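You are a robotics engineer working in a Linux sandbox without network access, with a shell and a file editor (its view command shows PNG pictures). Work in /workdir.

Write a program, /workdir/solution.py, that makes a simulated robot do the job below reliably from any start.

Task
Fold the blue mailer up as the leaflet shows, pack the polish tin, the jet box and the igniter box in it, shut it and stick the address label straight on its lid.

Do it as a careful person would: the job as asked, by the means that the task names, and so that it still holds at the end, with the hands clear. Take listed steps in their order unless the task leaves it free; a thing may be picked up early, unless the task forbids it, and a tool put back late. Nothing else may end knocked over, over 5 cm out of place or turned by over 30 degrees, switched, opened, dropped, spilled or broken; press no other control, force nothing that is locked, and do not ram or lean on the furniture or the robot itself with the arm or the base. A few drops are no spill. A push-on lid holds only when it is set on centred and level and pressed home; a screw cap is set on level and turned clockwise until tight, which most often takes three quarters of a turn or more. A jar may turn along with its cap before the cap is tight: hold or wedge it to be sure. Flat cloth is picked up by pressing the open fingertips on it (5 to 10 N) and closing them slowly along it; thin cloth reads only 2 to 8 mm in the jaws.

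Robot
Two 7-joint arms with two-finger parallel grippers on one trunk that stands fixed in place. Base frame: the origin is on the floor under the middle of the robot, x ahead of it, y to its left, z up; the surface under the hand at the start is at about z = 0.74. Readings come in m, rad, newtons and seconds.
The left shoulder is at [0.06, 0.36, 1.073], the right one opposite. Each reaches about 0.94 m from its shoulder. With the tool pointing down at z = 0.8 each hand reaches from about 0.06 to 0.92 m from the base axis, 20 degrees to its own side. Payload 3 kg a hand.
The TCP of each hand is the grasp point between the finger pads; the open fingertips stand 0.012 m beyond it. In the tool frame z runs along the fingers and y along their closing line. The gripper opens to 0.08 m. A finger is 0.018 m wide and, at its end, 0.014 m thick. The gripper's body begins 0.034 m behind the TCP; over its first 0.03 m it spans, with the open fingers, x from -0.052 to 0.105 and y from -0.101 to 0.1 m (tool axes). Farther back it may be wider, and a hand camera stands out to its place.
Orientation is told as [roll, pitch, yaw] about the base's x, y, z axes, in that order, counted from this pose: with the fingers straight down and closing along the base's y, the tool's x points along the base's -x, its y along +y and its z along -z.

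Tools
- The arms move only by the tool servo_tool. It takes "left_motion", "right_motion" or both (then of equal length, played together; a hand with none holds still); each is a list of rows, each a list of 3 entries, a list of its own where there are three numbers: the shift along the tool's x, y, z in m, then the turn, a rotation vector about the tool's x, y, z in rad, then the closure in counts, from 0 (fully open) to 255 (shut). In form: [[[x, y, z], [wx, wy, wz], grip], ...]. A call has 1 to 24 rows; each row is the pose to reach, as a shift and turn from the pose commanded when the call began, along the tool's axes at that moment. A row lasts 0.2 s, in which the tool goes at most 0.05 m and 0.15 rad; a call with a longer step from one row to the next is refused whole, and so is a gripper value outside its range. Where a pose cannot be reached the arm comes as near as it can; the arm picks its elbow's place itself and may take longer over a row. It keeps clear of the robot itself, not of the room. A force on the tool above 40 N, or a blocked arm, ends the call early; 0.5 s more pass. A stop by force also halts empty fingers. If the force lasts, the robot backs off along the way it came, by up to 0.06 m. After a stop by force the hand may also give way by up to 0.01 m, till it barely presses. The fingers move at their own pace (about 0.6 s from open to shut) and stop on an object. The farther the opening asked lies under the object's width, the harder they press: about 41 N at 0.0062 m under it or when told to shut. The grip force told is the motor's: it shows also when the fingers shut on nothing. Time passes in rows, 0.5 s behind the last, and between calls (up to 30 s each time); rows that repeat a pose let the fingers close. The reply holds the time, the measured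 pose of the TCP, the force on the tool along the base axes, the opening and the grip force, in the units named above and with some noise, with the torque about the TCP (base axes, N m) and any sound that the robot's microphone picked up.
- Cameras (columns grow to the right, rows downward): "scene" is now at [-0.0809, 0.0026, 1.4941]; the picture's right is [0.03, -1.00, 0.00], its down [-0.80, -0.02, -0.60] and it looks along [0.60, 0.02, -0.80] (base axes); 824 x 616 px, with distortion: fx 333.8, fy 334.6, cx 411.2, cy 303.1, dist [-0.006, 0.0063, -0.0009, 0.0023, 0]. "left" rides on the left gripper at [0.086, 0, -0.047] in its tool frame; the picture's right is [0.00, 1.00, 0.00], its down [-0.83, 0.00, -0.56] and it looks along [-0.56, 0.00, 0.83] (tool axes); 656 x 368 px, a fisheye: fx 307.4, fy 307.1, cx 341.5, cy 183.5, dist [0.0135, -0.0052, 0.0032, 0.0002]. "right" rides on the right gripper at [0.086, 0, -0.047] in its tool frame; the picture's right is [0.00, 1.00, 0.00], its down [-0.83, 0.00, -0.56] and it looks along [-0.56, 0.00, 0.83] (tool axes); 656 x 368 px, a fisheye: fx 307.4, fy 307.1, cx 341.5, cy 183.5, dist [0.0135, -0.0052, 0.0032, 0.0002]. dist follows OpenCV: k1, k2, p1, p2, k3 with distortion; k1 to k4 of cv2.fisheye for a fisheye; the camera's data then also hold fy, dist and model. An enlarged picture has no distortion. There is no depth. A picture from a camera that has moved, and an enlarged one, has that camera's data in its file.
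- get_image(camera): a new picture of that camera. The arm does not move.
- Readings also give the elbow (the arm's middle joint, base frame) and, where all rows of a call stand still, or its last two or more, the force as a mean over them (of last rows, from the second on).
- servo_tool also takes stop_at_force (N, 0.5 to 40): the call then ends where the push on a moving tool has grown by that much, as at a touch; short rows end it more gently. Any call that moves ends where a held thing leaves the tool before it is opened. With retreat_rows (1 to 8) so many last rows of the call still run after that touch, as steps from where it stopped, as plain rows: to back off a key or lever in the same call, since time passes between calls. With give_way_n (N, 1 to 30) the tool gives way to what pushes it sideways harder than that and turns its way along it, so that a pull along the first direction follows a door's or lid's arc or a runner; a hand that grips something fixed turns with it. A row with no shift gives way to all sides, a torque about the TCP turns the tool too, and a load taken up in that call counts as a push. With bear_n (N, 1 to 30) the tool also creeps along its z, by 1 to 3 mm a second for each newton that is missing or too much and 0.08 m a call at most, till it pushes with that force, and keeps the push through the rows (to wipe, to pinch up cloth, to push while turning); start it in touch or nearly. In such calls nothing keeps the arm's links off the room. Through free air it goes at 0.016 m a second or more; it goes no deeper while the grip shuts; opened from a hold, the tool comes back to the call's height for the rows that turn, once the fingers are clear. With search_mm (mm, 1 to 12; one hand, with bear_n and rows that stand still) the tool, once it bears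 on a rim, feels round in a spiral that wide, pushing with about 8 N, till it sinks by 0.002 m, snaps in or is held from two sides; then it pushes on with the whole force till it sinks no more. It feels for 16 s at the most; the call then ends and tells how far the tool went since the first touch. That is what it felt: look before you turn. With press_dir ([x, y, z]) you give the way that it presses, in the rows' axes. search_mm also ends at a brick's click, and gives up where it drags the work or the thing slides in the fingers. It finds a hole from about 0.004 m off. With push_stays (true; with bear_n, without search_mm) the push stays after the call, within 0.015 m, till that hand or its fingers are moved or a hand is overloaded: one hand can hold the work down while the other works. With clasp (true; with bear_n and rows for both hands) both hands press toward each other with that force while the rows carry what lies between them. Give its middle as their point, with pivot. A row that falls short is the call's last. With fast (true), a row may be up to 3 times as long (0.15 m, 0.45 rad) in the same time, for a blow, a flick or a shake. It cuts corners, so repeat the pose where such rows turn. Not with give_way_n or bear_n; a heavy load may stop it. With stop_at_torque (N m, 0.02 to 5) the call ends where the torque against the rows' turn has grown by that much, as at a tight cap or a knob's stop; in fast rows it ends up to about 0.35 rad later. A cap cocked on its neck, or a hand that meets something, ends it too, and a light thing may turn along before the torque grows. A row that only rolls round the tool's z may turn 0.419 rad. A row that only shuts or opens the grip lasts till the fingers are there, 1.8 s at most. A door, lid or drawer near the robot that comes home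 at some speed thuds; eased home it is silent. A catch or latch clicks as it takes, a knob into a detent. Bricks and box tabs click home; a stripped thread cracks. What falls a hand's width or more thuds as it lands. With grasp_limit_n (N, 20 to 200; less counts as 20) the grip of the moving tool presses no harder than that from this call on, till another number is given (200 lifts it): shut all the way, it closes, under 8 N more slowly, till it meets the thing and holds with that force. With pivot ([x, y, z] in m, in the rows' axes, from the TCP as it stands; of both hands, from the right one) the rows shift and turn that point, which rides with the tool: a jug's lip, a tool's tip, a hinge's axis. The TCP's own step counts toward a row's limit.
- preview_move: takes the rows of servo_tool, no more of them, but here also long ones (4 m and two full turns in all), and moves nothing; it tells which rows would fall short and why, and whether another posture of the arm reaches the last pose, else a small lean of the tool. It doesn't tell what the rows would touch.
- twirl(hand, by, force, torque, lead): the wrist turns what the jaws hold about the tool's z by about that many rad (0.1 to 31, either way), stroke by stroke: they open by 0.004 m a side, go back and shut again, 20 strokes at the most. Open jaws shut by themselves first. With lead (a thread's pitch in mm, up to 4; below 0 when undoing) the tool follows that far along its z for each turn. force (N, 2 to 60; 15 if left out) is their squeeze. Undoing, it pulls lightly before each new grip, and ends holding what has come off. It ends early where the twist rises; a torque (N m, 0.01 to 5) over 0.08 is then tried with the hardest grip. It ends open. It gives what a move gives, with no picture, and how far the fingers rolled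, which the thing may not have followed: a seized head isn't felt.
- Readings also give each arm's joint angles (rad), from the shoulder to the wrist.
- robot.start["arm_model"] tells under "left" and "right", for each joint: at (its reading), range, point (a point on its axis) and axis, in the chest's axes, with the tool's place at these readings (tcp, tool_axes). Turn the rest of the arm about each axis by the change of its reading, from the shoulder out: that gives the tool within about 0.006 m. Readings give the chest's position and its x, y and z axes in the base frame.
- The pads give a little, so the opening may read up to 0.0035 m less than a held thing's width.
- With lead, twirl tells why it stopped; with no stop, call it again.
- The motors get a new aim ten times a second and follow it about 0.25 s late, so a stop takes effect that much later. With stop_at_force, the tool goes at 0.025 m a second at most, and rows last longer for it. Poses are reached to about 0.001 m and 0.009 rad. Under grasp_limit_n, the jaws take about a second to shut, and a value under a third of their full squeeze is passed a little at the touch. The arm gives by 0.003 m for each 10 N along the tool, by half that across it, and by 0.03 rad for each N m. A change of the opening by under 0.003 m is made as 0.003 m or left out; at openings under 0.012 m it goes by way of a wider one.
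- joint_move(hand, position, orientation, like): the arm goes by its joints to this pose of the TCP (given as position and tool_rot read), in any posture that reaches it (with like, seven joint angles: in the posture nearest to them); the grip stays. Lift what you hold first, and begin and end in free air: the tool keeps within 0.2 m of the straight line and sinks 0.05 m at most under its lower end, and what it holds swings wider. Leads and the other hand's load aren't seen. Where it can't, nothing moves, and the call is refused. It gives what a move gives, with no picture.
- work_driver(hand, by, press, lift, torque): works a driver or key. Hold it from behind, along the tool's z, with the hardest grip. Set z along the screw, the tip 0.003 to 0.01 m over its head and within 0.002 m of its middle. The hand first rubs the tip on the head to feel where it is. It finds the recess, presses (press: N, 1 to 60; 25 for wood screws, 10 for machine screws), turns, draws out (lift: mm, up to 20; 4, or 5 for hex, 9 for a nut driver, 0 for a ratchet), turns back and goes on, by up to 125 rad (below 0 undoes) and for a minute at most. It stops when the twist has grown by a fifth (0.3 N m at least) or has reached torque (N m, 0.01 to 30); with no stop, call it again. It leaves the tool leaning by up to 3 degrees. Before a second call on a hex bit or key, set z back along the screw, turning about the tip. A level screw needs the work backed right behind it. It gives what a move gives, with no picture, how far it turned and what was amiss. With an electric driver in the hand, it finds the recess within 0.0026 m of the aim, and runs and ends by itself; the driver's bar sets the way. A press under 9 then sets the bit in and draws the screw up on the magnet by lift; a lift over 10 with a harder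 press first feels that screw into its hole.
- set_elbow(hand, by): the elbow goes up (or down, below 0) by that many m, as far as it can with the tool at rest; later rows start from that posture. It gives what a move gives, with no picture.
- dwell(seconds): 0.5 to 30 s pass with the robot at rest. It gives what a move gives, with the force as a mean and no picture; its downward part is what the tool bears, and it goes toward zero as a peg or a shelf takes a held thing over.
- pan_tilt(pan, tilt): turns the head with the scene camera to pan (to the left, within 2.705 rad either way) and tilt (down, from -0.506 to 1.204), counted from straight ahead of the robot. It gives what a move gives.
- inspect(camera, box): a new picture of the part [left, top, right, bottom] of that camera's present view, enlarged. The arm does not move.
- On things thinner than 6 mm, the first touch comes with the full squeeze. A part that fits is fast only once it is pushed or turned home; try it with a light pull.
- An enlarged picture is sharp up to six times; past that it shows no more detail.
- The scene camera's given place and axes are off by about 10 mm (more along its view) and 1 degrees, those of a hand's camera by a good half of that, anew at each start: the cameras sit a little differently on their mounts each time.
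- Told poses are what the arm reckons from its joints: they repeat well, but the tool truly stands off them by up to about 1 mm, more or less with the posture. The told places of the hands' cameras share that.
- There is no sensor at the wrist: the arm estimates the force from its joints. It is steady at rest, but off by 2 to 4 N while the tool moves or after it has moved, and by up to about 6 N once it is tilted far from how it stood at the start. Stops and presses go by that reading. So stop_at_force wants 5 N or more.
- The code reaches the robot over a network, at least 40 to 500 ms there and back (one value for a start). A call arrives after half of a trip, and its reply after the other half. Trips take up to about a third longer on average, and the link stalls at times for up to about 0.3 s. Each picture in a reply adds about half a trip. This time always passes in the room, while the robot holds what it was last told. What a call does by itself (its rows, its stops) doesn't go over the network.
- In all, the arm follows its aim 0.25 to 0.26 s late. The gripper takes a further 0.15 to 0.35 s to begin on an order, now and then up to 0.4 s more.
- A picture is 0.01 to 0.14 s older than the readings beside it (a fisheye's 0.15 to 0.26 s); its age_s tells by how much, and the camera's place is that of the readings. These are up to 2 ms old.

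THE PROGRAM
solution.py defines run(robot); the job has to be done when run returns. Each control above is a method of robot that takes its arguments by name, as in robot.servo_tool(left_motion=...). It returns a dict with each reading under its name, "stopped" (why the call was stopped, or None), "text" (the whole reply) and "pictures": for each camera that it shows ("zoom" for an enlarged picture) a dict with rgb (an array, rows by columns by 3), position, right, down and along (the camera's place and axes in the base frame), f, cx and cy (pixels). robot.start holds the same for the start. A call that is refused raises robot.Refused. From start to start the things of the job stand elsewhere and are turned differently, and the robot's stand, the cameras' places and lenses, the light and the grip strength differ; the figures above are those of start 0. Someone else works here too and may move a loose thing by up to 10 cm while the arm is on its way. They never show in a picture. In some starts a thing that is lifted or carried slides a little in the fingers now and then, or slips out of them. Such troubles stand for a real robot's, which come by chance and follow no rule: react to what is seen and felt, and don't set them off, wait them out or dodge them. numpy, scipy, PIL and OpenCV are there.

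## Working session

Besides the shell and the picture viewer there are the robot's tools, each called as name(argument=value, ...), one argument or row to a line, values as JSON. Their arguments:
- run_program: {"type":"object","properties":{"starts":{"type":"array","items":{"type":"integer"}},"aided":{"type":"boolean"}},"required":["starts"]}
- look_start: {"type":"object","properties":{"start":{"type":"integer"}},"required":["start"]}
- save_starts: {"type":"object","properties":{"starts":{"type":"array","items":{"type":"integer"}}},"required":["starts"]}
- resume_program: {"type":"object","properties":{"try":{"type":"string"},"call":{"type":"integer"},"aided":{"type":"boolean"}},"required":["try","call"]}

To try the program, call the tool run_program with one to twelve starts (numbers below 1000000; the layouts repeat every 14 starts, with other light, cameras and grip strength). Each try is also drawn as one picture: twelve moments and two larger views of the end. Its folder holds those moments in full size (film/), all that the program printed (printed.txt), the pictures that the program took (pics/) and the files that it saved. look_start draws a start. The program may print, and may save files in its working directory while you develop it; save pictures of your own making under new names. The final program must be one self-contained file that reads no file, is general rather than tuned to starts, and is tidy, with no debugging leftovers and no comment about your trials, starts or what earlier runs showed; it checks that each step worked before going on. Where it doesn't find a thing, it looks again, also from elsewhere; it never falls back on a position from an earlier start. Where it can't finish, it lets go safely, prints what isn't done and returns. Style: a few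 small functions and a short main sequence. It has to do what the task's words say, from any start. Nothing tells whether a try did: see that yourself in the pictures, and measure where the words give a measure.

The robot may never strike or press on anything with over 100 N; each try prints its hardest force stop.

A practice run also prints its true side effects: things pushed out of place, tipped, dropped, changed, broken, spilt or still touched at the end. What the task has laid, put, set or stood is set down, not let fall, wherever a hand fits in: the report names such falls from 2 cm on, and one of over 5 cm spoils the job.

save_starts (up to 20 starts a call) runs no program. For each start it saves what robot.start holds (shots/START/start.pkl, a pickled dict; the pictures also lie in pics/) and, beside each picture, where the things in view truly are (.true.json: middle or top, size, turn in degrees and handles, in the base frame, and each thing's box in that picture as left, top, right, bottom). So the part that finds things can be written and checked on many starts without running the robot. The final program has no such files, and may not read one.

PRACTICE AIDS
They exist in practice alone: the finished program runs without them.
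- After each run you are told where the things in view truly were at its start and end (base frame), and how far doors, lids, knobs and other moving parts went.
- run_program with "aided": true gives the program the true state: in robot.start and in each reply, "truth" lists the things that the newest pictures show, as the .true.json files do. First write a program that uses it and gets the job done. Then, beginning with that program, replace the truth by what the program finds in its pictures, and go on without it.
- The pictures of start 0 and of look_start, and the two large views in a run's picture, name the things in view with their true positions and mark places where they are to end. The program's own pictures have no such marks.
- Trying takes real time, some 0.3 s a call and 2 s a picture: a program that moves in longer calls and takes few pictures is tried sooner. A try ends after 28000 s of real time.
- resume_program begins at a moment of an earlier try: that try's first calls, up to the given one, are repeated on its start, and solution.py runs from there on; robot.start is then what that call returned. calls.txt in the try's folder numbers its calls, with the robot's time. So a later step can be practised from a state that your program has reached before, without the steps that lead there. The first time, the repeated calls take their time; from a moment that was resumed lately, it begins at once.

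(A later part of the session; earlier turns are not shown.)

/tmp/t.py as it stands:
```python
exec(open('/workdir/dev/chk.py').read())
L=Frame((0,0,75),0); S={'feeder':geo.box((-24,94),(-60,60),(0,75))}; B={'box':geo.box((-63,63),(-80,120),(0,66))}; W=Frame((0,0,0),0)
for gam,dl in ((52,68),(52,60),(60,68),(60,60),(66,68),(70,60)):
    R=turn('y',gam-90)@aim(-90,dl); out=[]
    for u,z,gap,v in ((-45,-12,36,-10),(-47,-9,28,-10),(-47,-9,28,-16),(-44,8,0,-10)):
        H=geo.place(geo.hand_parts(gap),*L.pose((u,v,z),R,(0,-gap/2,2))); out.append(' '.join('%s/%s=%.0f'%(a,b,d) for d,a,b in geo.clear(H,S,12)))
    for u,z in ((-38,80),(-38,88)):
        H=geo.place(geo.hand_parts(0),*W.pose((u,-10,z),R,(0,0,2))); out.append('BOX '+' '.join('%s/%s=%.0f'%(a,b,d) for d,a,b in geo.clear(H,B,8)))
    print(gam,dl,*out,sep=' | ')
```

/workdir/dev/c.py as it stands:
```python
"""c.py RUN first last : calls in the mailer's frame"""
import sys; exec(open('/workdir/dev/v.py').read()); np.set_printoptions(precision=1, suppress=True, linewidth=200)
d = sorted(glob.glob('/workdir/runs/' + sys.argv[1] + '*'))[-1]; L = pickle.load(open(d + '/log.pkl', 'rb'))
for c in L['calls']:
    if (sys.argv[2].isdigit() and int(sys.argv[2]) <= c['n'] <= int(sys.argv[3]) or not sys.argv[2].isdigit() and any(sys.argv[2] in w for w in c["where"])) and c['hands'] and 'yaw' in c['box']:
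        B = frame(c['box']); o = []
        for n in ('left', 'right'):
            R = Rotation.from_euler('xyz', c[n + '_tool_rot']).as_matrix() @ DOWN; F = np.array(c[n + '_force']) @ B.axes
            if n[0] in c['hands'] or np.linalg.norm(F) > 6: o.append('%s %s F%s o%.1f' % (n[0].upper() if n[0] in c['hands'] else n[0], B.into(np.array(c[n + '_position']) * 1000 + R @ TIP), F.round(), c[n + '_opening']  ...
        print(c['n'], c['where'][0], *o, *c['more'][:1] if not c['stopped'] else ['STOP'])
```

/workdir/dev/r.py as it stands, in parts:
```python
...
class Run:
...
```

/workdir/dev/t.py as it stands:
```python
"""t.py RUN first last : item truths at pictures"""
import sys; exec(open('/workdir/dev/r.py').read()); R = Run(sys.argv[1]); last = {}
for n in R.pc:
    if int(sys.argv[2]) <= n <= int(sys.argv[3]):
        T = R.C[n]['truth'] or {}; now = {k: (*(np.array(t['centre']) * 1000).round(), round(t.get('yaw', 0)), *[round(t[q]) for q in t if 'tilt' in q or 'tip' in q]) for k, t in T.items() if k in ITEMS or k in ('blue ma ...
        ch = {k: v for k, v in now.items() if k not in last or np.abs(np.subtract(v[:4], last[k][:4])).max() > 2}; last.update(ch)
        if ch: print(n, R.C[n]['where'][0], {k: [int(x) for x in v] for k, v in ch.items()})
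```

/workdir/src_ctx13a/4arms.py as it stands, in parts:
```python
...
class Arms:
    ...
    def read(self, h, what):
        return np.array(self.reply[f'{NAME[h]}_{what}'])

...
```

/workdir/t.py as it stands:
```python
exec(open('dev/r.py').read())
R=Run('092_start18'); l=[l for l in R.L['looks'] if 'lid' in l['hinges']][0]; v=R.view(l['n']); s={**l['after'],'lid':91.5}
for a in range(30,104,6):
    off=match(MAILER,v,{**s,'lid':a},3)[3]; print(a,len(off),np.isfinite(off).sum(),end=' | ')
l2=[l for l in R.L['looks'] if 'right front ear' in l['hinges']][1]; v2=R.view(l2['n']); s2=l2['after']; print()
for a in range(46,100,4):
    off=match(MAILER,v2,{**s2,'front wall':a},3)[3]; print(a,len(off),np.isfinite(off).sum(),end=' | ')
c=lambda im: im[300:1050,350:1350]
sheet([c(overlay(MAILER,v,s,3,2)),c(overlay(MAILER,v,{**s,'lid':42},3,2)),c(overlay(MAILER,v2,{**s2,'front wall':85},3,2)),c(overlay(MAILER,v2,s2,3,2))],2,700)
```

run_program(
  starts=[35,36,37,38,39,40,41,42],
  aided=true,
)

```text
start 35: the program ran to its end; ended at 887 s after 397 calls; force stops 0; side effects: none; picture: runs/121_start35/film.png
truly, at the start (base frame, m): blue mailer middle [0.442, 0.02, 0.741], turned -90.0 degrees; polish tin middle [0.58, 0.407, 0.757], turned -80.0 degrees; blue mailer inside top [0.446, 0.02, 0.743], turned -90.0 degrees; jet box middle [0.391, 0.414, 0.757], turned 53.0 degrees; igniter box middle [0.501, 0.394, 0.757], turned -84.0 degrees; address label middle [0.51, -0.362, 0.815], turned -75.0 degrees; spares board middle [0.509, 0.395, 0.744], turned -80.0 degrees; blue mailer left inner wall middle [0.442, 0.219, 0.741], turned to 0.0 degrees (shut 90.0, open 0.0); blue mailer left wall top middle [0.442, 0.185, 0.741], turned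 to 0.0 degrees (shut 90.0, open 0.0); blue mailer back wall middle [0.535, 0.02, 0.741], turned to -0.0 degrees (shut 90.0, open 0.0); blue mailer left back ear middle [0.534, 0.142, 0.741], turned to 0.0 degrees (shut 90.0, open 0.0); blue mailer right back ear middle [0.534, -0.102, 0.741], turned to 0.0 degrees (shut 90.0, open 0.0); blue mailer right outer wall middle [0.442, -0.11, 0.741], turned to 0.0 degrees (shut 90.0, open 0.0); blue mailer left lid wing middle [0.627, 0.13, 0.741], turned to 0.0 degrees (shut 90.0, open 0.0); blue mailer right wall top middle [0.442, -0.145, 0.741], turned to 0.0 degrees (shut 90.0, open 0.0); blue mailer left outer wall middle [0.442, 0.15, 0.741], turned to 0.0 degrees (shut 90.0, open 0.0)
truly, at the end (base frame, m): blue mailer middle [0.493, 0.001, 0.741], turned -88.0 degrees; polish tin middle [0.489, 0.043, 0.751], turned -49.0 degrees; blue mailer inside top [0.497, 0.001, 0.743], turned -88.0 degrees; jet box middle [0.492, -0.047, 0.751], turned -178.0 degrees; igniter box middle [0.492, -0.005, 0.751], turned 2.0 degrees; address label middle [0.496, -0.02, 0.804], turned -88.0 degrees; label feeder middle [0.544, -0.353, 0.777], turned -75.0 degrees; spares board middle [0.509, 0.395, 0.744], turned -80.0 degrees; blue mailer left wall top middle [0.489, 0.096, 0.805], turned to 87.3 degrees (shut 90.0, open 0.0); blue mailer right wall top middle [0.496, -0.094, 0.805], turned to 89.0 degrees (shut 90.0, open 0.0); blue mailer left outer wall middle [0.489, 0.099, 0.773], turned to 89.6 degrees (shut 90.0, open 0.0); blue mailer right front ear middle [0.462, -0.095, 0.772], turned to 89.5 degrees (shut 90.0, open 0.0); blue mailer right outer wall middle [0.496, -0.098, 0.773], turned to 89.6 degrees (shut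 90.0, open 0.0); blue mailer left front ear middle [0.455, 0.095, 0.772], turned to 89.5 degrees (shut 90.0, open 0.0); blue mailer left inner wall middle [0.489, 0.092, 0.774], turned to 92.0 degrees (shut 90.0, open 0.0); blue mailer right inner wall middle [0.496, -0.09, 0.774], turned to 90.3 degrees (shut 90.0, open 0.0)
truly, parts that move: blue mailer left inner wall turns from 90 (shut) to 0 (open) degrees: 0 at the start, 0 to 109.8 on the way, 92 at the end; blue mailer left wall top turns from 90 (shut) to 0 (open) degrees: 0 at the start, -0.6 to 94 on the way, 87.3 at the end; blue mailer back wall turns from 90 (shut) to 0 (open) degrees: -0 at the start, -0 to 91.2 on the way, 90.7 at the end; blue mailer left back ear turns from 90 (shut) to 0 (open) degrees: 0 at the start, -0.4 to 171.6 on the way, 89.5 at the end; blue mailer right back ear turns from 90 (shut) to 0 (open) degrees: 0 at the start, -0.4 to 172 on the way, 89.6 at the end; blue mailer right outer wall turns from 90 (shut) to 0 (open) degrees: 0 at the start, -0.2 to 90.1 on the way, 89.6 at the end; blue mailer left lid wing turns from 90 (shut) to 0 (open) degrees: 0 at the start, 0 to 172 on the way, 97.1 at the end; blue mailer right wall top turns from 90 (shut) to 0 (open) degrees: 0 at the start, -0.8 to 98.1 on the way, 89 at the end

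 #0@0 (442 20 -0)  #1@19   FW33; #2@38 (493 7 3)  FW52 BW27; #3@64   BW63; #4@78   BW46 RBE95; #5@93   BW45 LBE92;
 #6@108   LFE-12 RFE-12 FW86; #7@122   FW85 LFE92; #8@138   FW85 RFE92; #9@153   BW90; #10@184 (482 43 -3) ;   BW91; #11@219 (492 2 2) ;  ;
 #12@256  ; #13@281  ; #14@304 #15@305  ; #16@322  ; #17@350 label [   2. -363.   77.] 12.9 err [-0.8 -0.4  1.6] 0.0  ; label [  1. -20.  67.] -0.2 err [-0.4 -0.   3.2] -0.2The mailer is folded, packed, shut and labelled.

start 36: the program ran to its end; ended at 731 s after 392 calls; force stops 0; side effects: none; picture: runs/121_start36/film.png
truly, at the start (base frame, m): blue mailer middle [0.366, -0.165, 0.741], turned -91.0 degrees; polish tin middle [0.499, 0.216, 0.757], turned -106.0 degrees; blue mailer inside top [0.37, -0.165, 0.743], turned -91.0 degrees; jet box middle [0.342, 0.302, 0.757], turned -25.0 degrees; igniter box middle [0.422, 0.239, 0.757], turned -110.0 degrees; address label middle [0.431, -0.508, 0.815], turned -104.0 degrees; blue mailer right back ear middle [0.456, -0.289, 0.741], turned to 0.0 degrees (shut 90.0, open 0.0); blue mailer right lid wing middle [0.55, -0.278, 0.741], turned to 0.0 degrees (shut 90.0, open 0.0); spares board middle [0.429, 0.236, 0.744], turned -106.0 degrees; blue mailer back wall middle [0.459, -0.166, 0.741], turned to -0.0 degrees (shut 90.0, open 0.0); blue mailer lid middle [0.55, -0.168, 0.741], turned to -0.0 degrees (shut 90.0, open 0.0); blue mailer right outer wall middle [0.364, -0.295, 0.741], turned to 0.0 degrees (shut 90.0, open 0.0); blue mailer right wall top middle [0.364, -0.33, 0.741], turned to 0.0 degrees (shut 90.0, open 0.0); blue mailer right inner wall middle [0.363, -0.364, 0.741], turned to 0.0 degrees (shut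 90.0, open 0.0); label feeder middle [0.465, -0.517, 0.777], turned -104.0 degrees; blue mailer tuck flap middle [0.638, -0.169, 0.741], turned to -0.0 degrees (shut 90.0, open 0.0)
truly, at the end (base frame, m): blue mailer middle [0.494, 0.002, 0.741], turned -88.0 degrees; polish tin middle [0.493, 0.043, 0.751], turned -76.0 degrees; blue mailer inside top [0.498, 0.002, 0.743], turned -88.0 degrees; jet box middle [0.497, -0.045, 0.751], turned 4.0 degrees; igniter box middle [0.495, -0.005, 0.751], turned 2.0 degrees; address label middle [0.497, -0.018, 0.804], turned -88.0 degrees; label feeder middle [0.465, -0.517, 0.777], turned -104.0 degrees; spares board middle [0.429, 0.236, 0.744], turned -106.0 degrees; blue mailer left wall top middle [0.491, 0.097, 0.805], turned to 87.9 degrees (shut 90.0, open 0.0); blue mailer right wall top middle [0.497, -0.094, 0.805], turned to 89.4 degrees (shut 90.0, open 0.0); blue mailer left outer wall middle [0.491, 0.1, 0.773], turned to 89.6 degrees (shut 90.0, open 0.0); blue mailer left front ear middle [0.456, 0.096, 0.772], turned to 89.5 degrees (shut 90.0, open 0.0); blue mailer right front ear middle [0.463, -0.095, 0.772], turned to 89.5 degrees (shut 90.0, open 0.0); blue mailer right outer wall middle [0.497, -0.097, 0.773], turned to 89.6 degrees (shut 90.0, open 0.0); blue mailer left inner wall middle [0.491, 0.093, 0.774], turned to 91.4 degrees (shut 90.0, open 0.0); blue mailer left lid wing middle [0.492, 0.086, 0.779], turned to 95.5 degrees (shut 90.0, open 0.0)
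truly, parts that move: blue mailer right back ear turns from 90 (shut) to 0 (open) degrees: 0 at the start, -0.1 to 171.6 on the way, 89.6 at the end; blue mailer right lid wing turns from 90 (shut) to 0 (open) degrees: 0 at the start, 0 to 172 on the way, 103.1 at the end; blue mailer back wall turns from 90 (shut) to 0 (open) degrees: -0 at the start, -0 to 91.2 on the way, 90.7 at the end; blue mailer lid turns from 90 (shut) to 0 (open) degrees: -0 at the start, -1 to 91.5 on the way, 91.5 at the end; blue mailer right outer wall turns from 90 (shut) to 0 (open) degrees: 0 at the start, 0 to 90 on the way, 89.6 at the end; blue mailer right wall top turns from 90 (shut) to 0 (open) degrees: 0 at the start, -0.8 to 98.4 on the way, 89.4 at the end; blue mailer right inner wall turns from 90 (shut) to 0 (open) degrees: 0 at the start, 0 to 105 on the way, 89.9 at the end; blue mailer tuck flap turns from 90 (shut) to 0 (open) degrees: -0 at the start, -1.7 to 110.5 on the way, 88.1 at the end

 #0@0 (366 -164 -1)  #1@18   FW32; #2@37 (461 -103 -2)  FW51 BW26; #3@64   BW61; #4@78   BW44 RBE90; #5@93   BW44 LBE86;
 #6@108   LFE-13 RFE-13 FW86; #7@122   FW86 LFE93; #8@137   FW85 RFE93; #9@152   BW90; #10@181 (490 -35 1) ;   BW90; #11@216  ;
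 #12@241  STOP 257 ['put_in:935', 'pack:943'] row 17 (left hand): the force on t
  ; #13@265  ; #14@288 (495 0 2) ; #15@301  ; #16@318  ; #17@345 label [ -80. -508.   77.] -16.0 err [-0.7  0.7  1.2] -0.3  ; label [  0. -18.  67.] -0.3 err [-1.1  0.8  2.4] -0.6The mailer is folded, packed, shut and labelled.

start 37: the program ran to its end; ended at 846 s after 377 calls; force stops 0; side effects: none; picture: runs/121_start37/film.png
truly, at the start (base frame, m): blue mailer middle [0.528, 0.004, 0.741], turned -93.0 degrees; polish tin middle [0.679, 0.363, 0.757], turned -76.0 degrees; blue mailer inside top [0.532, 0.004, 0.743], turned -93.0 degrees; jet box middle [0.482, 0.276, 0.755], turned -127.0 degrees; igniter box middle [0.601, 0.343, 0.757], turned -80.0 degrees; address label middle [0.58, -0.412, 0.815], turned -75.0 degrees; blue mailer right front ear middle [0.43, -0.114, 0.741], turned to -0.0 degrees (shut 90.0, open 0.0); blue mailer right outer wall middle [0.521, -0.126, 0.741], turned to 0.0 degrees (shut 90.0, open 0.0); blue mailer right wall top middle [0.519, -0.161, 0.741], turned to 0.0 degrees (shut 90.0, open 0.0); blue mailer front wall middle [0.435, 0.008, 0.741], turned to 0.0 degrees (shut 90.0, open 0.0); blue mailer right inner wall middle [0.518, -0.195, 0.741], turned to 0.0 degrees (shut 90.0, open 0.0); blue mailer right back ear middle [0.613, -0.123, 0.741], turned to 0.0 degrees (shut 90.0, open 0.0); spares board middle [0.609, 0.345, 0.744], turned -76.0 degrees; blue mailer left inner wall middle [0.538, 0.203, 0.741], turned to 0.0 degrees (shut 90.0, open 0.0); blue mailer back wall middle [0.621, -0.001, 0.741], turned to -0.0 degrees (shut 90.0, open 0.0); blue mailer left wall top middle [0.536, 0.168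, 0.741], turned to 0.0 degrees (shut 90.0, open 0.0)
truly, at the end (base frame, m): blue mailer middle [0.505, -0.005, 0.741], turned -88.0 degrees; polish tin middle [0.502, 0.036, 0.751], turned -44.0 degrees; blue mailer inside top [0.509, -0.005, 0.743], turned -88.0 degrees; jet box middle [0.5, -0.055, 0.751], turned 2.0 degrees; igniter box middle [0.505, -0.012, 0.751], turned 2.0 degrees; address label middle [0.506, -0.026, 0.804], turned -88.0 degrees; label feeder middle [0.614, -0.403, 0.777], turned -75.0 degrees; spares board middle [0.609, 0.345, 0.744], turned -76.0 degrees; blue mailer right wall top middle [0.508, -0.1, 0.805], turned to 89.1 degrees (shut 90.0, open 0.0); blue mailer left wall top middle [0.502, 0.09, 0.805], turned to 88.3 degrees (shut 90.0, open 0.0); blue mailer right front ear middle [0.474, -0.101, 0.772], turned to 89.5 degrees (shut 90.0, open 0.0); blue mailer right outer wall middle [0.508, -0.103, 0.773], turned to 89.6 degrees (shut 90.0, open 0.0); blue mailer left outer wall middle [0.501, 0.094, 0.773], turned to 89.6 degrees (shut 90.0, open 0.0); blue mailer right inner wall middle [0.508, -0.096, 0.774], turned to 90.2 degrees (shut 90.0, open 0.0); blue mailer left front ear middle [0.467, 0.089, 0.772], turned to 89.5 degrees (shut 90.0, open 0.0); blue mailer right lid wing middle [0.509, -0.086, 0.779], turned to 103.1 degrees (shut 90.0, open 0.0)
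truly, parts that move: blue mailer right front ear turns from 90 (shut) to 0 (open) degrees: -0 at the start, -27.3 to 169.9 on the way, 89.5 at the end; blue mailer right outer wall turns from 90 (shut) to 0 (open) degrees: 0 at the start, 0 to 90.4 on the way, 89.6 at the end; blue mailer right wall top turns from 90 (shut) to 0 (open) degrees: 0 at the start, -0.9 to 98.4 on the way, 89.1 at the end; blue mailer front wall turns from 90 (shut) to 0 (open) degrees: 0 at the start, 0 to 148 on the way, 89.4 at the end; blue mailer right inner wall turns from 90 (shut) to 0 (open) degrees: 0 at the start, 0 to 101 on the way, 90.2 at the end; blue mailer right back ear turns from 90 (shut) to 0 (open) degrees: 0 at the start, -0.4 to 171.7 on the way, 89.6 at the end; blue mailer left inner wall turns from 90 (shut) to 0 (open) degrees: 0 at the start, 0 to 109.4 on the way, 91 at the end; blue mailer back wall turns from 90 (shut) to 0 (open) degrees: -0 at the start, -0 to 91.2 on the way, 90.7 at the end

 #0@0 (527 3 -3)  #1@18   FW33; #2@37 (496 -6 3)  FW51 BW26; #3@63   BW64; #4@77   BW45 RBE93; #5@92   BW45 LBE93;
 #6@107 (502 -7 2)  LFE-11 RFE-10 FW85; #7@121   FW84 LFE92; #8@137   FW85 RFE95; #9@152   BW89; #10@186   BW90; #11@211  ;
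 #12@236  ; #13@260  ; #14@283 #15@284  ; #16@301  ; #17@330 label [  59. -409.   77.] 12.5 err [-0.4  0.5  1.1] -0.3  ; label [ -1. -20.  68.] 0.0 err [-1.4  0.5  3.1] 0.1The mailer is folded, packed, shut and labelled.

start 38: the program ran to its end; ended at 784 s after 410 calls; force stops 0; side effects: none; picture: runs/121_start38/film.png
truly, at the start (base frame, m): blue mailer middle [0.418, 0.077, 0.741], turned -91.0 degrees; polish tin middle [0.56, 0.431, 0.757], turned -85.0 degrees; blue mailer inside top [0.422, 0.077, 0.743], turned -91.0 degrees; jet box middle [0.376, 0.385, 0.757], turned -150.0 degrees; igniter box middle [0.48, 0.424, 0.757], turned -89.0 degrees; address label middle [0.504, -0.324, 0.815], turned -58.0 degrees; blue mailer right lid wing middle [0.602, -0.035, 0.741], turned to 0.0 degrees (shut 90.0, open 0.0); blue mailer right back ear middle [0.508, -0.046, 0.741], turned to 0.0 degrees (shut 90.0, open 0.0); blue mailer lid middle [0.602, 0.075, 0.741], turned to -0.0 degrees (shut 90.0, open 0.0); blue mailer left inner wall middle [0.419, 0.276, 0.741], turned to 0.0 degrees (shut 90.0, open 0.0); blue mailer back wall middle [0.511, 0.076, 0.741], turned to -0.0 degrees (shut 90.0, open 0.0); spares board middle [0.488, 0.425, 0.744], turned -85.0 degrees; blue mailer right outer wall middle [0.416, -0.053, 0.741], turned to 0.0 degrees (shut 90.0, open 0.0); blue mailer right wall top middle [0.416, -0.088, 0.741], turned to 0.0 degrees (shut 90.0, open 0.0); blue mailer right inner wall middle [0.416, -0.122, 0.741], turned to 0.0 degrees (shut 90.0, open 0.0); blue mailer tuck flap middle [0.69, 0.074, 0.741], turned to -0.0 degrees (shut 90.0, open 0.0)
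truly, at the end (base frame, m): blue mailer middle [0.493, 0.037, 0.741], turned -87.0 degrees; polish tin middle [0.488, 0.078, 0.751], turned -52.0 degrees; blue mailer inside top [0.497, 0.038, 0.743], turned -87.0 degrees; jet box middle [0.493, -0.009, 0.751], turned -175.0 degrees; igniter box middle [0.491, 0.032, 0.751], turned 3.0 degrees; address label middle [0.495, 0.017, 0.804], turned -88.0 degrees; label feeder middle [0.534, -0.305, 0.777], turned -58.0 degrees; spares board middle [0.488, 0.425, 0.744], turned -85.0 degrees; blue mailer left wall top middle [0.488, 0.132, 0.805], turned to 87.4 degrees (shut 90.0, open 0.0); blue mailer left outer wall middle [0.487, 0.136, 0.773], turned to 89.6 degrees (shut 90.0, open 0.0); blue mailer left front ear middle [0.453, 0.13, 0.772], turned to 89.5 degrees (shut 90.0, open 0.0); blue mailer left inner wall middle [0.488, 0.129, 0.774], turned to 92.0 degrees (shut 90.0, open 0.0); blue mailer left lid wing middle [0.489, 0.122, 0.779], turned to 95.9 degrees (shut 90.0, open 0.0); blue mailer right wall top middle [0.498, -0.058, 0.805], turned to 89.3 degrees (shut 90.0, open 0.0); blue mailer right front ear middle [0.464, -0.06, 0.772], turned to 89.5 degrees (shut 90.0, open 0.0); blue mailer right outer wall middle [0.498, -0.061, 0.773], turned to 89.6 degrees (shut 90.0, open 0.0)
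truly, parts that move: blue mailer right lid wing turns from 90 (shut) to 0 (open) degrees: 0 at the start, 0 to 172 on the way, 103.1 at the end; blue mailer right back ear turns from 90 (shut) to 0 (open) degrees: 0 at the start, -0.2 to 171.8 on the way, 89.6 at the end; blue mailer lid turns from 90 (shut) to 0 (open) degrees: -0 at the start, -0.4 to 91.5 on the way, 91.5 at the end; blue mailer left inner wall turns from 90 (shut) to 0 (open) degrees: 0 at the start, 0 to 109.9 on the way, 92 at the end; blue mailer back wall turns from 90 (shut) to 0 (open) degrees: -0 at the start, -0 to 91.2 on the way, 90.7 at the end; blue mailer right outer wall turns from 90 (shut) to 0 (open) degrees: 0 at the start, -0.1 to 90.4 on the way, 89.6 at the end; blue mailer right wall top turns from 90 (shut) to 0 (open) degrees: 0 at the start, -0.9 to 98.1 on the way, 89.3 at the end; blue mailer right inner wall turns from 90 (shut) to 0 (open) degrees: 0 at the start, 0 to 108 on the way, 90.1 at the end

 #0@0 (417 77 -1)  #1@18   FW33; #2@37 (495 72 4)  FW51 BW26; #3@64   BW62; #4@78   BW44 RBE91; #5@93   BW44 LBE90;
 #6@108   LFE-14 RFE-14 FW86; #7@122   FW84 LFE92; #8@138   FW84 RFE91; #9@153   BW90; #10@186 (475 11 -6) ;   BW90; #11@222 (492 0 2) ;  ;
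 #12@259  ; #13@283  ; #14@306 (492 37 3) ; #15@319  ; #16@336  ; #17@363 label [  -9. -361.   76.] 28.9 err [0.2 1.2 0.6] 0.1  ; label [ -0. -20.  67.] -1.5 err [-1.2  0.5  2.4] -0.3The mailer is folded, packed, shut and labelled.

start 39: the program ran to its end; ended at 729 s after 385 calls; force stops 0; side effects: none; picture: runs/121_start39/film.png
truly, at the start (base frame, m): blue mailer middle [0.519, -0.057, 0.741], turned -82.0 degrees; polish tin middle [0.514, 0.246, 0.757], turned -136.0 degrees; blue mailer inside top [0.523, -0.056, 0.743], turned -82.0 degrees; jet box middle [0.467, 0.332, 0.757], turned 118.0 degrees; igniter box middle [0.587, 0.278, 0.757], turned -93.0 degrees; address label middle [0.62, -0.429, 0.815], turned -119.0 degrees; spares board middle [0.595, 0.278, 0.744], turned -89.0 degrees; blue mailer left inner wall middle [0.49, 0.14, 0.741], turned to 0.0 degrees (shut 90.0, open 0.0); blue mailer left back ear middle [0.592, 0.078, 0.741], turned to 0.0 degrees (shut 90.0, open 0.0); blue mailer left wall top middle [0.495, 0.107, 0.741], turned to 0.0 degrees (shut 90.0, open 0.0); blue mailer left lid wing middle [0.686, 0.079, 0.741], turned to 0.0 degrees (shut 90.0, open 0.0); blue mailer left outer wall middle [0.5, 0.072, 0.741], turned to 0.0 degrees (shut 90.0, open 0.0); blue mailer right back ear middle [0.627, -0.165, 0.741], turned to 0.0 degrees (shut 90.0, open 0.0); blue mailer right wall top middle [0.542, -0.22, 0.741], turned to 0.0 degrees (shut 90.0, open 0.0); blue mailer right inner wall middle [0.547, -0.254, 0.741], turned to 0.0 degrees (shut 90.0, open 0.0); blue mailer right outer wall middle [0.537, -0.185, 0.741], turned to 0.0 degrees (shut 90.0, open 0.0)
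truly, at the end (base frame, m): blue mailer middle [0.492, 0.0, 0.741], turned -87.0 degrees; polish tin middle [0.49, 0.042, 0.751], turned -104.0 degrees; blue mailer inside top [0.496, 0.0, 0.743], turned -87.0 degrees; jet box middle [0.494, -0.045, 0.751], turned -177.0 degrees; igniter box middle [0.491, -0.006, 0.751], turned 2.0 degrees; address label middle [0.495, -0.02, 0.804], turned -88.0 degrees; label feeder middle [0.651, -0.446, 0.777], turned -119.0 degrees; spares board middle [0.596, 0.278, 0.744], turned -89.0 degrees; blue mailer right wall top middle [0.496, -0.095, 0.805], turned to 88.5 degrees (shut 90.0, open 0.0); blue mailer left wall top middle [0.487, 0.095, 0.804], turned to 90.6 degrees (shut 90.0, open 0.0); blue mailer right front ear middle [0.462, -0.097, 0.772], turned to 89.5 degrees (shut 90.0, open 0.0); blue mailer right outer wall middle [0.496, -0.099, 0.773], turned to 89.6 degrees (shut 90.0, open 0.0); blue mailer left outer wall middle [0.487, 0.098, 0.773], turned to 89.6 degrees (shut 90.0, open 0.0); blue mailer left front ear middle [0.453, 0.093, 0.772], turned to 89.5 degrees (shut 90.0, open 0.0); blue mailer right inner wall middle [0.496, -0.092, 0.774], turned to 90.9 degrees (shut 90.0, open 0.0); blue mailer left inner wall middle [0.488, 0.091, 0.773], turned to 88.7 degrees (shut 90.0, open 0.0)
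truly, parts that move: blue mailer left inner wall turns from 90 (shut) to 0 (open) degrees: 0 at the start, 0 to 109.8 on the way, 88.7 at the end; blue mailer left back ear turns from 90 (shut) to 0 (open) degrees: 0 at the start, -0.3 to 171.3 on the way, 89.5 at the end; blue mailer left wall top turns from 90 (shut) to 0 (open) degrees: 0 at the start, -0.5 to 98.5 on the way, 90.6 at the end; blue mailer left lid wing turns from 90 (shut) to 0 (open) degrees: 0 at the start, 0 to 172 on the way, 94.5 at the end; blue mailer left outer wall turns from 90 (shut) to 0 (open) degrees: 0 at the start, -0.1 to 90.2 on the way, 89.6 at the end; blue mailer right back ear turns from 90 (shut) to 0 (open) degrees: 0 at the start, -0.3 to 171.5 on the way, 89.6 at the end; blue mailer right wall top turns from 90 (shut) to 0 (open) degrees: 0 at the start, -1 to 99.2 on the way, 88.5 at the end; blue mailer right inner wall turns from 90 (shut) to 0 (open) degrees: 0 at the start, 0 to 109.5 on the way, 90.9 at the end

 #0@0 (519 -57 8)  #1@18   FW32; #2@37 (499 -32 -0)  FW50 BW27; #3@64   BW62; #4@79   BW44 RBE90; #5@94   BW44 LBE90;
 #6@109   LFE-17 RFE-17 FW87; #7@123   FW87 LFE93; #8@138   FW85 RFE91; #9@152   BW90; #10@183 (491 0 2) ;   BW90; #11@221  ;
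 #12@246  ; #13@270  ; #14@293 #15@294  ; #16@311  ; #17@338 label [ 106. -434.   76.] -31.6 err [ 0.5 -0.1  0.1] 0.1  ; label [  0. -19.  68.] -0.5 err [-0.5  0.2  2.6] 0.1The mailer is folded, packed, shut and labelled.

start 40: the program ran to its end; ended at 264 s after 146 calls; force stops 3, the hardest at 40 N; side effects: kit box is still touched; picture: runs/121_start40/film.png
truly, at the start (base frame, m): blue mailer middle [0.426, 0.08, 0.741], turned -90.0 degrees; polish tin middle [0.575, 0.406, 0.757], turned -86.0 degrees; blue mailer inside top [0.43, 0.08, 0.743], turned -90.0 degrees; jet box middle [0.391, 0.349, 0.757], turned 112.0 degrees; igniter box middle [0.495, 0.401, 0.757], turned -90.0 degrees; address label middle [0.494, -0.261, 0.815], turned -113.0 degrees; blue mailer right back ear middle [0.518, -0.042, 0.741], turned to 0.0 degrees (shut 90.0, open 0.0); blue mailer right lid wing middle [0.612, -0.03, 0.741], turned to 0.0 degrees (shut 90.0, open 0.0); blue mailer back wall middle [0.519, 0.08, 0.741], turned to -0.0 degrees (shut 90.0, open 0.0); blue mailer right outer wall middle [0.426, -0.05, 0.741], turned to 0.0 degrees (shut 90.0, open 0.0); blue mailer lid middle [0.61, 0.08, 0.741], turned to -0.0 degrees (shut 90.0, open 0.0); blue mailer right wall top middle [0.426, -0.085, 0.741], turned to 0.0 degrees (shut 90.0, open 0.0); blue mailer left inner wall middle [0.425, 0.279, 0.741], turned to 0.0 degrees (shut 90.0, open 0.0); blue mailer right inner wall middle [0.426, -0.119, 0.741], turned to 0.0 degrees (shut 90.0, open 0.0); blue mailer left wall top middle [0.425, 0.245, 0.741], turned to 0.0 degrees (shut 90.0, open 0.0); spares board middle [0.503, 0.401, 0.744], turned -86.0 degrees
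truly, at the end (base frame, m): blue mailer middle [0.244, 0.106, 0.741], turned 141.0 degrees; polish tin middle [0.575, 0.406, 0.757], turned -86.0 degrees; blue mailer inside top [0.242, 0.102, 0.743], turned 141.0 degrees; jet box middle [0.395, 0.365, 0.757], turned 106.0 degrees; igniter box middle [0.495, 0.401, 0.757], turned -90.0 degrees; address label middle [0.494, -0.261, 0.815], turned -113.0 degrees; label feeder middle [0.527, -0.275, 0.777], turned -113.0 degrees; spares board middle [0.503, 0.401, 0.744], turned -86.0 degrees; blue mailer front wall middle [0.295, 0.169, 0.765], turned to 49.0 degrees (shut 90.0, open 0.0); blue mailer right front ear middle [0.2, 0.246, 0.764], turned to -0.0 degrees (shut 90.0, open 0.0); blue mailer left front ear middle [0.39, 0.092, 0.764], turned to 0.5 degrees (shut 90.0, open 0.0); blue mailer left lid wing middle [0.249, -0.065, 0.845], turned to 0.5 degrees (shut 90.0, open 0.0)
truly, parts that move: blue mailer right back ear turns from 90 (shut) to 0 (open) degrees: 0 at the start, -0.9 to 0.1 on the way, -0.9 at the end; blue mailer right lid wing turns from 90 (shut) to 0 (open) degrees: 0 at the start, 0 to 0.1 on the way, 0.1 at the end; blue mailer back wall turns from 90 (shut) to 0 (open) degrees: -0 at the start, -0 to 104.8 on the way, 56.4 at the end; blue mailer right outer wall turns from 90 (shut) to 0 (open) degrees: 0 at the start, 0 to 1.3 on the way, 0.3 at the end; blue mailer lid turns from 90 (shut) to 0 (open) degrees: -0 at the start, -2.1 to 6.8 on the way, 0.2 at the end; blue mailer right wall top turns from 90 (shut) to 0 (open) degrees: 0 at the start, -2 to 0 on the way, -0.2 at the end; blue mailer left inner wall turns from 90 (shut) to 0 (open) degrees: 0 at the start, 0 to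 0.4 on the way, 0.2 at the end; blue mailer right inner wall turns from 90 (shut) to 0 (open) degrees: 0 at the start, -2 to 0 on the way, -2 at the end

 #0@0 (426 79 0)  #1@18   FW32; #2@37 (475 74 -8)  FW51 BW27; #3@63  STOP 70 ['push_lid:683', 'overfold_back:690'] row 24 (left hand): the force on t
Trouble: stopped in row 24 (left hand): the force on the tool passed its limit at 40 N (the readings are from after the stop); the commanded pose is now the measured one
 (362 72 -19) ERR -36.2 -36.5 z-0.7 y17.5 ;Trouble: the mailer was moved
 (398 109 -37) ;  STOP 99 ['push_lid:683', 'overfold_back:690'] row 23 (left hand): the force on t
Trouble: stopped in row 23 (left hand): the force on the tool passed its limit at 40 N (the readings are from after the stop); the commanded pose is now the measured one
 (331 194 -52) ERR -26.0 18.6 z-0.7 y10.2 ; (241 72 -64) ERR -2.1 -34.7 z-0.7 y-295.7  BW14;Trouble: the back wall stands at 14 degrees only
 (206 190 -69) ERR -37.6 83.0 z-0.7 y-301.2 ;  STOP 138 ['press:413', 'hold:576'] row 3 (left hand): the force on th
Trouble: stopped in row 3 (left hand): the force on the tool passed its limit at 40 N (the readings are from after the stop); the commanded pose is now the measured one
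Not done: fold the back wall over, fold the right back ear in, fold the left back ear in, fold the front wall over, fold the left front ear in, fold the right front ear in, fold the left side wall, fold the right side wall, pack the polish tin, pack the jet box, pack the igniter box, set the mailer clear of the label feeder, fold the left wing in, shut the lid, stick the label on

start 41: the program ran to its end; ended at 930 s after 413 calls; force stops 0; side effects: none; picture: runs/121_start41/film.png
truly, at the start (base frame, m): blue mailer middle [0.572, 0.024, 0.741], turned -91.0 degrees; polish tin middle [0.691, 0.408, 0.757], turned -75.0 degrees; blue mailer inside top [0.576, 0.024, 0.743], turned -91.0 degrees; jet box middle [0.549, 0.408, 0.757], turned -84.0 degrees; igniter box middle [0.613, 0.388, 0.757], turned -79.0 degrees; address label middle [0.66, -0.385, 0.815], turned -76.0 degrees; blue mailer right back ear middle [0.662, -0.1, 0.741], turned to 0.0 degrees (shut 90.0, open 0.0); blue mailer right outer wall middle [0.57, -0.106, 0.741], turned to 0.0 degrees (shut 90.0, open 0.0); blue mailer right wall top middle [0.569, -0.141, 0.741], turned to 0.0 degrees (shut 90.0, open 0.0); blue mailer right inner wall middle [0.569, -0.175, 0.741], turned to 0.0 degrees (shut 90.0, open 0.0); blue mailer right lid wing middle [0.756, -0.09, 0.741], turned to 0.0 degrees (shut 90.0, open 0.0); blue mailer right front ear middle [0.478, -0.096, 0.741], turned to -0.0 degrees (shut 90.0, open 0.0); blue mailer back wall middle [0.666, 0.022, 0.741], turned to -0.0 degrees (shut 90.0, open 0.0); blue mailer lid middle [0.757, 0.021, 0.741], turned to -0.0 degrees (shut 90.0, open 0.0); blue mailer front wall middle [0.48, 0.026, 0.741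], turned to 0.0 degrees (shut 90.0, open 0.0); label feeder middle [0.695, -0.377, 0.777], turned -76.0 degrees
truly, at the end (base frame, m): blue mailer middle [0.503, 0.003, 0.741], turned -90.0 degrees; polish tin middle [0.498, 0.043, 0.751], turned -46.0 degrees; blue mailer inside top [0.507, 0.003, 0.743], turned -90.0 degrees; jet box middle [0.497, -0.044, 0.751], turned 0.0 degrees; igniter box middle [0.502, -0.003, 0.751], turned 0.0 degrees; address label middle [0.505, -0.019, 0.804], turned -91.0 degrees; spares board middle [0.621, 0.39, 0.744], turned -75.0 degrees; label feeder middle [0.694, -0.377, 0.777], turned -76.0 degrees; blue mailer left wall top middle [0.502, 0.098, 0.805], turned to 87.4 degrees (shut 90.0, open 0.0); blue mailer right wall top middle [0.503, -0.092, 0.805], turned to 88.4 degrees (shut 90.0, open 0.0); blue mailer left outer wall middle [0.502, 0.101, 0.773], turned to 89.6 degrees (shut 90.0, open 0.0); blue mailer left front ear middle [0.468, 0.098, 0.772], turned to 89.5 degrees (shut 90.0, open 0.0); blue mailer right outer wall middle [0.503, -0.096, 0.773], turned to 89.6 degrees (shut 90.0, open 0.0); blue mailer left inner wall middle [0.502, 0.094, 0.774], turned to 91.9 degrees (shut 90.0, open 0.0); blue mailer right front ear middle [0.468, -0.092, 0.772], turned to 89.5 degrees (shut 90.0, open 0.0); blue mailer left lid wing middle [0.503, 0.088, 0.779], turned to 95.6 degrees (shut 90.0, open 0.0)
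truly, parts that move: blue mailer right back ear turns from 90 (shut) to 0 (open) degrees: 0 at the start, 0 to 172 on the way, 89.6 at the end; blue mailer right outer wall turns from 90 (shut) to 0 (open) degrees: 0 at the start, -0.3 to 90.4 on the way, 89.6 at the end; blue mailer right wall top turns from 90 (shut) to 0 (open) degrees: 0 at the start, -0.9 to 96.8 on the way, 88.4 at the end; blue mailer right inner wall turns from 90 (shut) to 0 (open) degrees: 0 at the start, 0 to 109.3 on the way, 90.9 at the end; blue mailer right lid wing turns from 90 (shut) to 0 (open) degrees: 0 at the start, 0 to 172 on the way, 103.1 at the end; blue mailer right front ear turns from 90 (shut) to 0 (open) degrees: -0 at the start, -35.7 to 168.6 on the way, 89.5 at the end; blue mailer back wall turns from 90 (shut) to 0 (open) degrees: -0 at the start, -0 to 91.2 on the way, 90.7 at the end; blue mailer lid turns from 90 (shut) to 0 (open) degrees: -0 at the start, -0.6 to 91.5 on the way, 91.5 at the end

 #0@0 (573 24 -1)  #1@18   FW33; #2@37 (519 -1 1)  FW51 BW27; #3@63   BW63; #4@77   BW45 RBE94; #5@92   BW46 LBE93;
 #6@107   LFE-15 RFE-14 FW87; #7@121   FW85 LFE93; #8@136   FW87 RFE93; #9@150   BW90; #10@185   BW91; #11@216 (503 1 -0) ;  ;
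 #12@253  STOP 262 ['pick:918', 'pack:942'] row 6 (left hand): the force on th
Trouble: the jet box is not in the jaws
  ;  ; #13@297  ; #14@320 #15@321  ; #16@338  ; #17@365 label [ 156. -387.   77.] 14.2 err [0.1 0.  3.3] 0.1  ; label [ -0. -21.  68.] -1.6 err [-1.2  0.4  4.9] -0.7The mailer is folded, packed, shut and labelled.

start 42: the program ran to its end; ended at 730 s after 392 calls; force stops 0; side effects: none; picture: runs/121_start42/film.png
truly, at the start (base frame, m): blue mailer middle [0.424, 0.026, 0.741], turned -85.0 degrees; polish tin middle [0.383, 0.353, 0.757], turned -48.0 degrees; blue mailer inside top [0.428, 0.027, 0.743], turned -85.0 degrees; jet box middle [0.42, 0.427, 0.757], turned 4.0 degrees; igniter box middle [0.484, 0.385, 0.757], turned -91.0 degrees; address label middle [0.516, -0.352, 0.815], turned -70.0 degrees; blue mailer right back ear middle [0.526, -0.088, 0.741], turned to 0.0 degrees (shut 90.0, open 0.0); blue mailer right outer wall middle [0.435, -0.103, 0.741], turned to 0.0 degrees (shut 90.0, open 0.0); blue mailer right wall top middle [0.438, -0.138, 0.741], turned to 0.0 degrees (shut 90.0, open 0.0); blue mailer back wall middle [0.517, 0.034, 0.741], turned to -0.0 degrees (shut 90.0, open 0.0); blue mailer right inner wall middle [0.44, -0.172, 0.741], turned to 0.0 degrees (shut 90.0, open 0.0); blue mailer right lid wing middle [0.618, -0.069, 0.741], turned to 0.0 degrees (shut 90.0, open 0.0); blue mailer right front ear middle [0.343, -0.103, 0.741], turned to -0.0 degrees (shut 90.0, open 0.0); blue mailer lid middle [0.608, 0.041, 0.741], turned to -0.0 degrees (shut 90.0, open 0.0); blue mailer front wall middle [0.332, 0.019, 0.741], turned to 0.0 degrees (shut 90.0, open 0.0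); blue mailer left back ear middle [0.506, 0.156, 0.741], turned to 0.0 degrees (shut 90.0, open 0.0)
truly, at the end (base frame, m): blue mailer middle [0.497, -0.001, 0.741], turned -88.0 degrees; polish tin middle [0.494, 0.042, 0.751], turned -13.0 degrees; blue mailer inside top [0.501, -0.001, 0.743], turned -88.0 degrees; jet box middle [0.498, -0.048, 0.751], turned 2.0 degrees; igniter box middle [0.496, -0.006, 0.751], turned 2.0 degrees; address label middle [0.502, -0.021, 0.804], turned -89.0 degrees; label feeder middle [0.549, -0.34, 0.777], turned -70.0 degrees; spares board middle [0.492, 0.386, 0.744], turned -87.0 degrees; blue mailer right wall top middle [0.5, -0.096, 0.805], turned to 88.0 degrees (shut 90.0, open 0.0); blue mailer left wall top middle [0.494, 0.094, 0.805], turned to 88.6 degrees (shut 90.0, open 0.0); blue mailer right front ear middle [0.465, -0.097, 0.772], turned to 89.5 degrees (shut 90.0, open 0.0); blue mailer right outer wall middle [0.5, -0.1, 0.773], turned to 89.6 degrees (shut 90.0, open 0.0); blue mailer left outer wall middle [0.494, 0.097, 0.773], turned to 89.6 degrees (shut 90.0, open 0.0); blue mailer right inner wall middle [0.499, -0.093, 0.774], turned to 91.4 degrees (shut 90.0, open 0.0); blue mailer left front ear middle [0.46, 0.093, 0.772], turned to 89.5 degrees (shut 90.0, open 0.0); blue mailer left inner wall middle [0.494, 0.09, 0.774], turned to 90.8 degrees (shut 90.0, open 0.0)
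truly, parts that move: blue mailer right back ear turns from 90 (shut) to 0 (open) degrees: 0 at the start, -0.1 to 171.9 on the way, 89.6 at the end; blue mailer right outer wall turns from 90 (shut) to 0 (open) degrees: 0 at the start, 0 to 90.3 on the way, 89.6 at the end; blue mailer right wall top turns from 90 (shut) to 0 (open) degrees: 0 at the start, -1 to 98 on the way, 88 at the end; blue mailer back wall turns from 90 (shut) to 0 (open) degrees: -0 at the start, -0 to 91.2 on the way, 90.7 at the end; blue mailer right inner wall turns from 90 (shut) to 0 (open) degrees: 0 at the start, 0 to 109.5 on the way, 91.4 at the end; blue mailer right lid wing turns from 90 (shut) to 0 (open) degrees: 0 at the start, 0 to 172 on the way, 103.2 at the end; blue mailer right front ear turns from 90 (shut) to 0 (open) degrees: -0 at the start, -33.5 to 169 on the way, 89.5 at the end; blue mailer lid turns from 90 (shut) to 0 (open) degrees: -0 at the start, -1.1 to 91.5 on the way, 91.5 at the end

 #0@0 (425 27 5)  #1@18   FW33; #2@37 (497 22 3)  FW51 BW27; #3@63   BW61; #4@77   BW43 RBE93; #5@92   BW42 LBE90;
 #6@107   LFE-13 RFE-13 FW86; #7@121   FW86 LFE90; #8@137   FW85 RFE91; #9@152   BW89; #10@181 (478 5 -4) ;   BW90; #11@216 (492 0 2) ;  ;
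 #12@253  ; #13@277  ; #14@300 #15@301  ; #16@318 (500 -0 2) ; #17@345 label [   5. -351.   77.] 18.0 err [0.7 1.6 2.9] -0.0  ; label [  3. -19.  69.] -0.5 err [0.5 1.9 5.5] 0.3The mailer is folded, packed, shut and labelled.
```

```bash
cd /workdir && python3 dev/c.py 121_start40 64 80; python3 dev/c.py 121_start38 65 74; python3 dev/t.py 121_start41 250 285;  python3 dev/c.py 121_start41 258 264; python3 - <<'E'
exec(open('/workdir/dev/r.py').read()); R = Run('121_start40')
for n in range(66, 74): c = R.C[n]; print(n, c['where'][0], c.get('left_joint angles'), c.get('right_joint angles'), c.get('left_elbow'), c.get('right_elbow'))
E
ls runs/121_start40/film
```

```text
64 hold_side:588 L [  4.8 217.2 140.1] F[2. 1. 0.] o79.6
66 hold:574 L [  5.5 197.2   6.4] F[-0.  1.  1.] o79.6
67 hold:575 L [  5.5 197.    3.8] F[-3.  2. 11.] o79.6
68 press:413 L [  5.6 197.    3.6] F[-7.  2. 24.] o79.6
69 push_lid:682 l [  5.7 197.    3.6] F[-6.  3. 21.] o79.6 R [240.2 -48.   77.7] F[1. 0. 1.] o79.9
70 push_lid:683 R [-61.9 -49.3 203.7] F[0. 1. 2.] o79.9 STOP
71 let_go:1131 R [-61.7 -49.2 204.3] F[ 0. -0.  2.] o79.9
72 let_go:1132 R [-53.5 -62.4 272.7] F[-0. -0. -1.] o79.9
73 let_go:1133 R [-49.2 -91.6 273.3] F[0. 0. 0.] o79.9
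74 park:421 R [  44.3 -462.4  306.8] F[-0.  1.  0.] o79.9
75 let_go:1131 L [  6.  196.6   3.9] F[1. 1. 0.] o79.6
76 let_go:1132 L [  5.8 196.5  73.3] F[ 0.  1. -1.] o79.6
77 let_go:1133 L [  1.3 226.9 258.2] F[ 1.  0. -1.] o79.6
78 park:421 L [-70.5 308.6 307.5] F[ 2.  1. -1.] o79.6
79 park:421 L [-70.6 308.5 307.4] F[ 2.  1. -1.] o79.6 R [  44.4 -462.   306.7] F[-0.  1.  1.] o79.9
65 hold_side:588 L [  4.7 217.  140.2] F[-0.  0.  1.] o79.7
67 hold:574 L [  5.2 196.8   7.4] F[1. 0. 0.] o79.7
68 hold:575 L [  5.3 196.6   3.6] F[-3.  1.  9.] o80.0
69 press:413 L [  5.3 196.6   3.4] F[-6.  3. 22.] o80.0
70 push_lid:682 l [  5.4 196.6   3.4] F[-6.  2. 23.] o80.0 R [242.3 -49.1  76.4] F[1. 2. 2.] o80.0
71 push_lid:683 l [  5.6 196.6   3.4] F[-5.  3. 22.] o80.0 R [-75.9 -48.9 197.9] F[2. 1. 1.] o80.0
72 push_lid:683 l [  5.6 196.6   3.4] F[-6.  1. 22.] o80.0 R [-141.1  -48.2  148.8] F[1. 1. 2.] o80.0
73 overfold_back:691 l [  5.6 196.6   3.4] F[-5.  3. 21.] o80.0 R [149.4 -49.2 248.4] F[3. 2. 0.] o80.0
74 overfold_back:692 l [  5.7 196.6   3.4] F[-5. -0. 24.] o80.0 R [  60.8 -221.1  279. ] F[1. 1. 0.] o80.0
253 look:466 {'blue mailer': [501, 1, 741, -90, 0], 'polish tin': [499, 40, 751, -46, 0], 'jet box': [549, 408, 757, -84, 0], 'igniter box': [613, 388, 757, -79, 0], 'spares board': [621, 390, 744, -75, 0]}
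258 approach:902 L [ 49.8 407.5 111.4] F[ 0.  0. -2.] o57.9
261 pick:917 L [ 46.7 405.7  25.6] F[-2. -1.  5.] o57.6
262 pick:918 L [ 47.4 406.1  25.4] F[-1. -0.  3.] o57.9 STOP
263 pick:920 L [ 46.  405.7  26.6] F[-0. -1. -0.] o57.9
264 pick:921 L [ 46.1 405.8  26.8] F[-0. -1. -0.] o0.0
66 hold:574 [0.384, 0.449, -0.133, 2.482, 0.258, 0.222, -1.702] [0.072, -0.475, -0.14, 2.578, -0.075, 1.033, -0.363] [0.26, 0.2912, 1.322] [-0.011, -0.3772, 1.391]
67 hold:575 [0.377, 0.457, -0.126, 2.48, 0.26, 0.215, -1.703] [0.072, -0.475, -0.14, 2.576, -0.075, 1.035, -0.363] [0.262, 0.291, 1.3199] [-0.011, -0.3772, 1.391]
68 press:413 [0.375, 0.459, -0.124, 2.478, 0.258, 0.215, -1.703] [0.072, -0.475, -0.14, 2.576, -0.075, 1.035, -0.363] [0.262, 0.291, 1.3199] [-0.011, -0.3772, 1.391]
69 push_lid:682 [0.374, 0.459, -0.124, 2.478, 0.257, 0.215, -1.702] [0.312, 0.822, 0.175, 1.541, 0.255, 0.654, -1.189] [0.262, 0.291, 1.3199] [0.3291, -0.2582, 1.228]
70 push_lid:683 [0.375, 0.456, -0.126, 2.48, 0.251, 0.218, -1.702] [0.452, 0.066, 0.356, 2.344, 0.284, 0.675, -0.815] [0.2611, 0.292, 1.321] [0.136, -0.291, 1.3831]
71 let_go:1131 [0.375, 0.457, -0.124, 2.48, 0.251, 0.215, -1.702] [0.452, 0.066, 0.356, 2.342, 0.286, 0.677, -0.815] [0.262, 0.2919, 1.3201] [0.136, -0.291, 1.3831]
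72 let_go:1132 [0.375, 0.457, -0.124, 2.48, 0.251, 0.215, -1.702] [0.428, -0.068, 0.335, 2.295, 0.3, 0.862, -0.833] [0.262, 0.2919, 1.3201] [0.1, -0.3121, 1.394]
73 let_go:1133 [0.374, 0.457, -0.124, 2.48, 0.251, 0.215, -1.702] [0.41, -0.129, 0.307, 2.358, 0.326, 0.869, -0.897] [0.262, 0.2919, 1.3201] [0.0841, -0.3219, 1.396]
00_0s.png
01_17s.png
02_35s.png
03_56s.png
04_76s.png
05_95s.png
06_113s.png
07_135s.png
08_161s.png
09_192s.png
10_230s.png
11_264s.png
```

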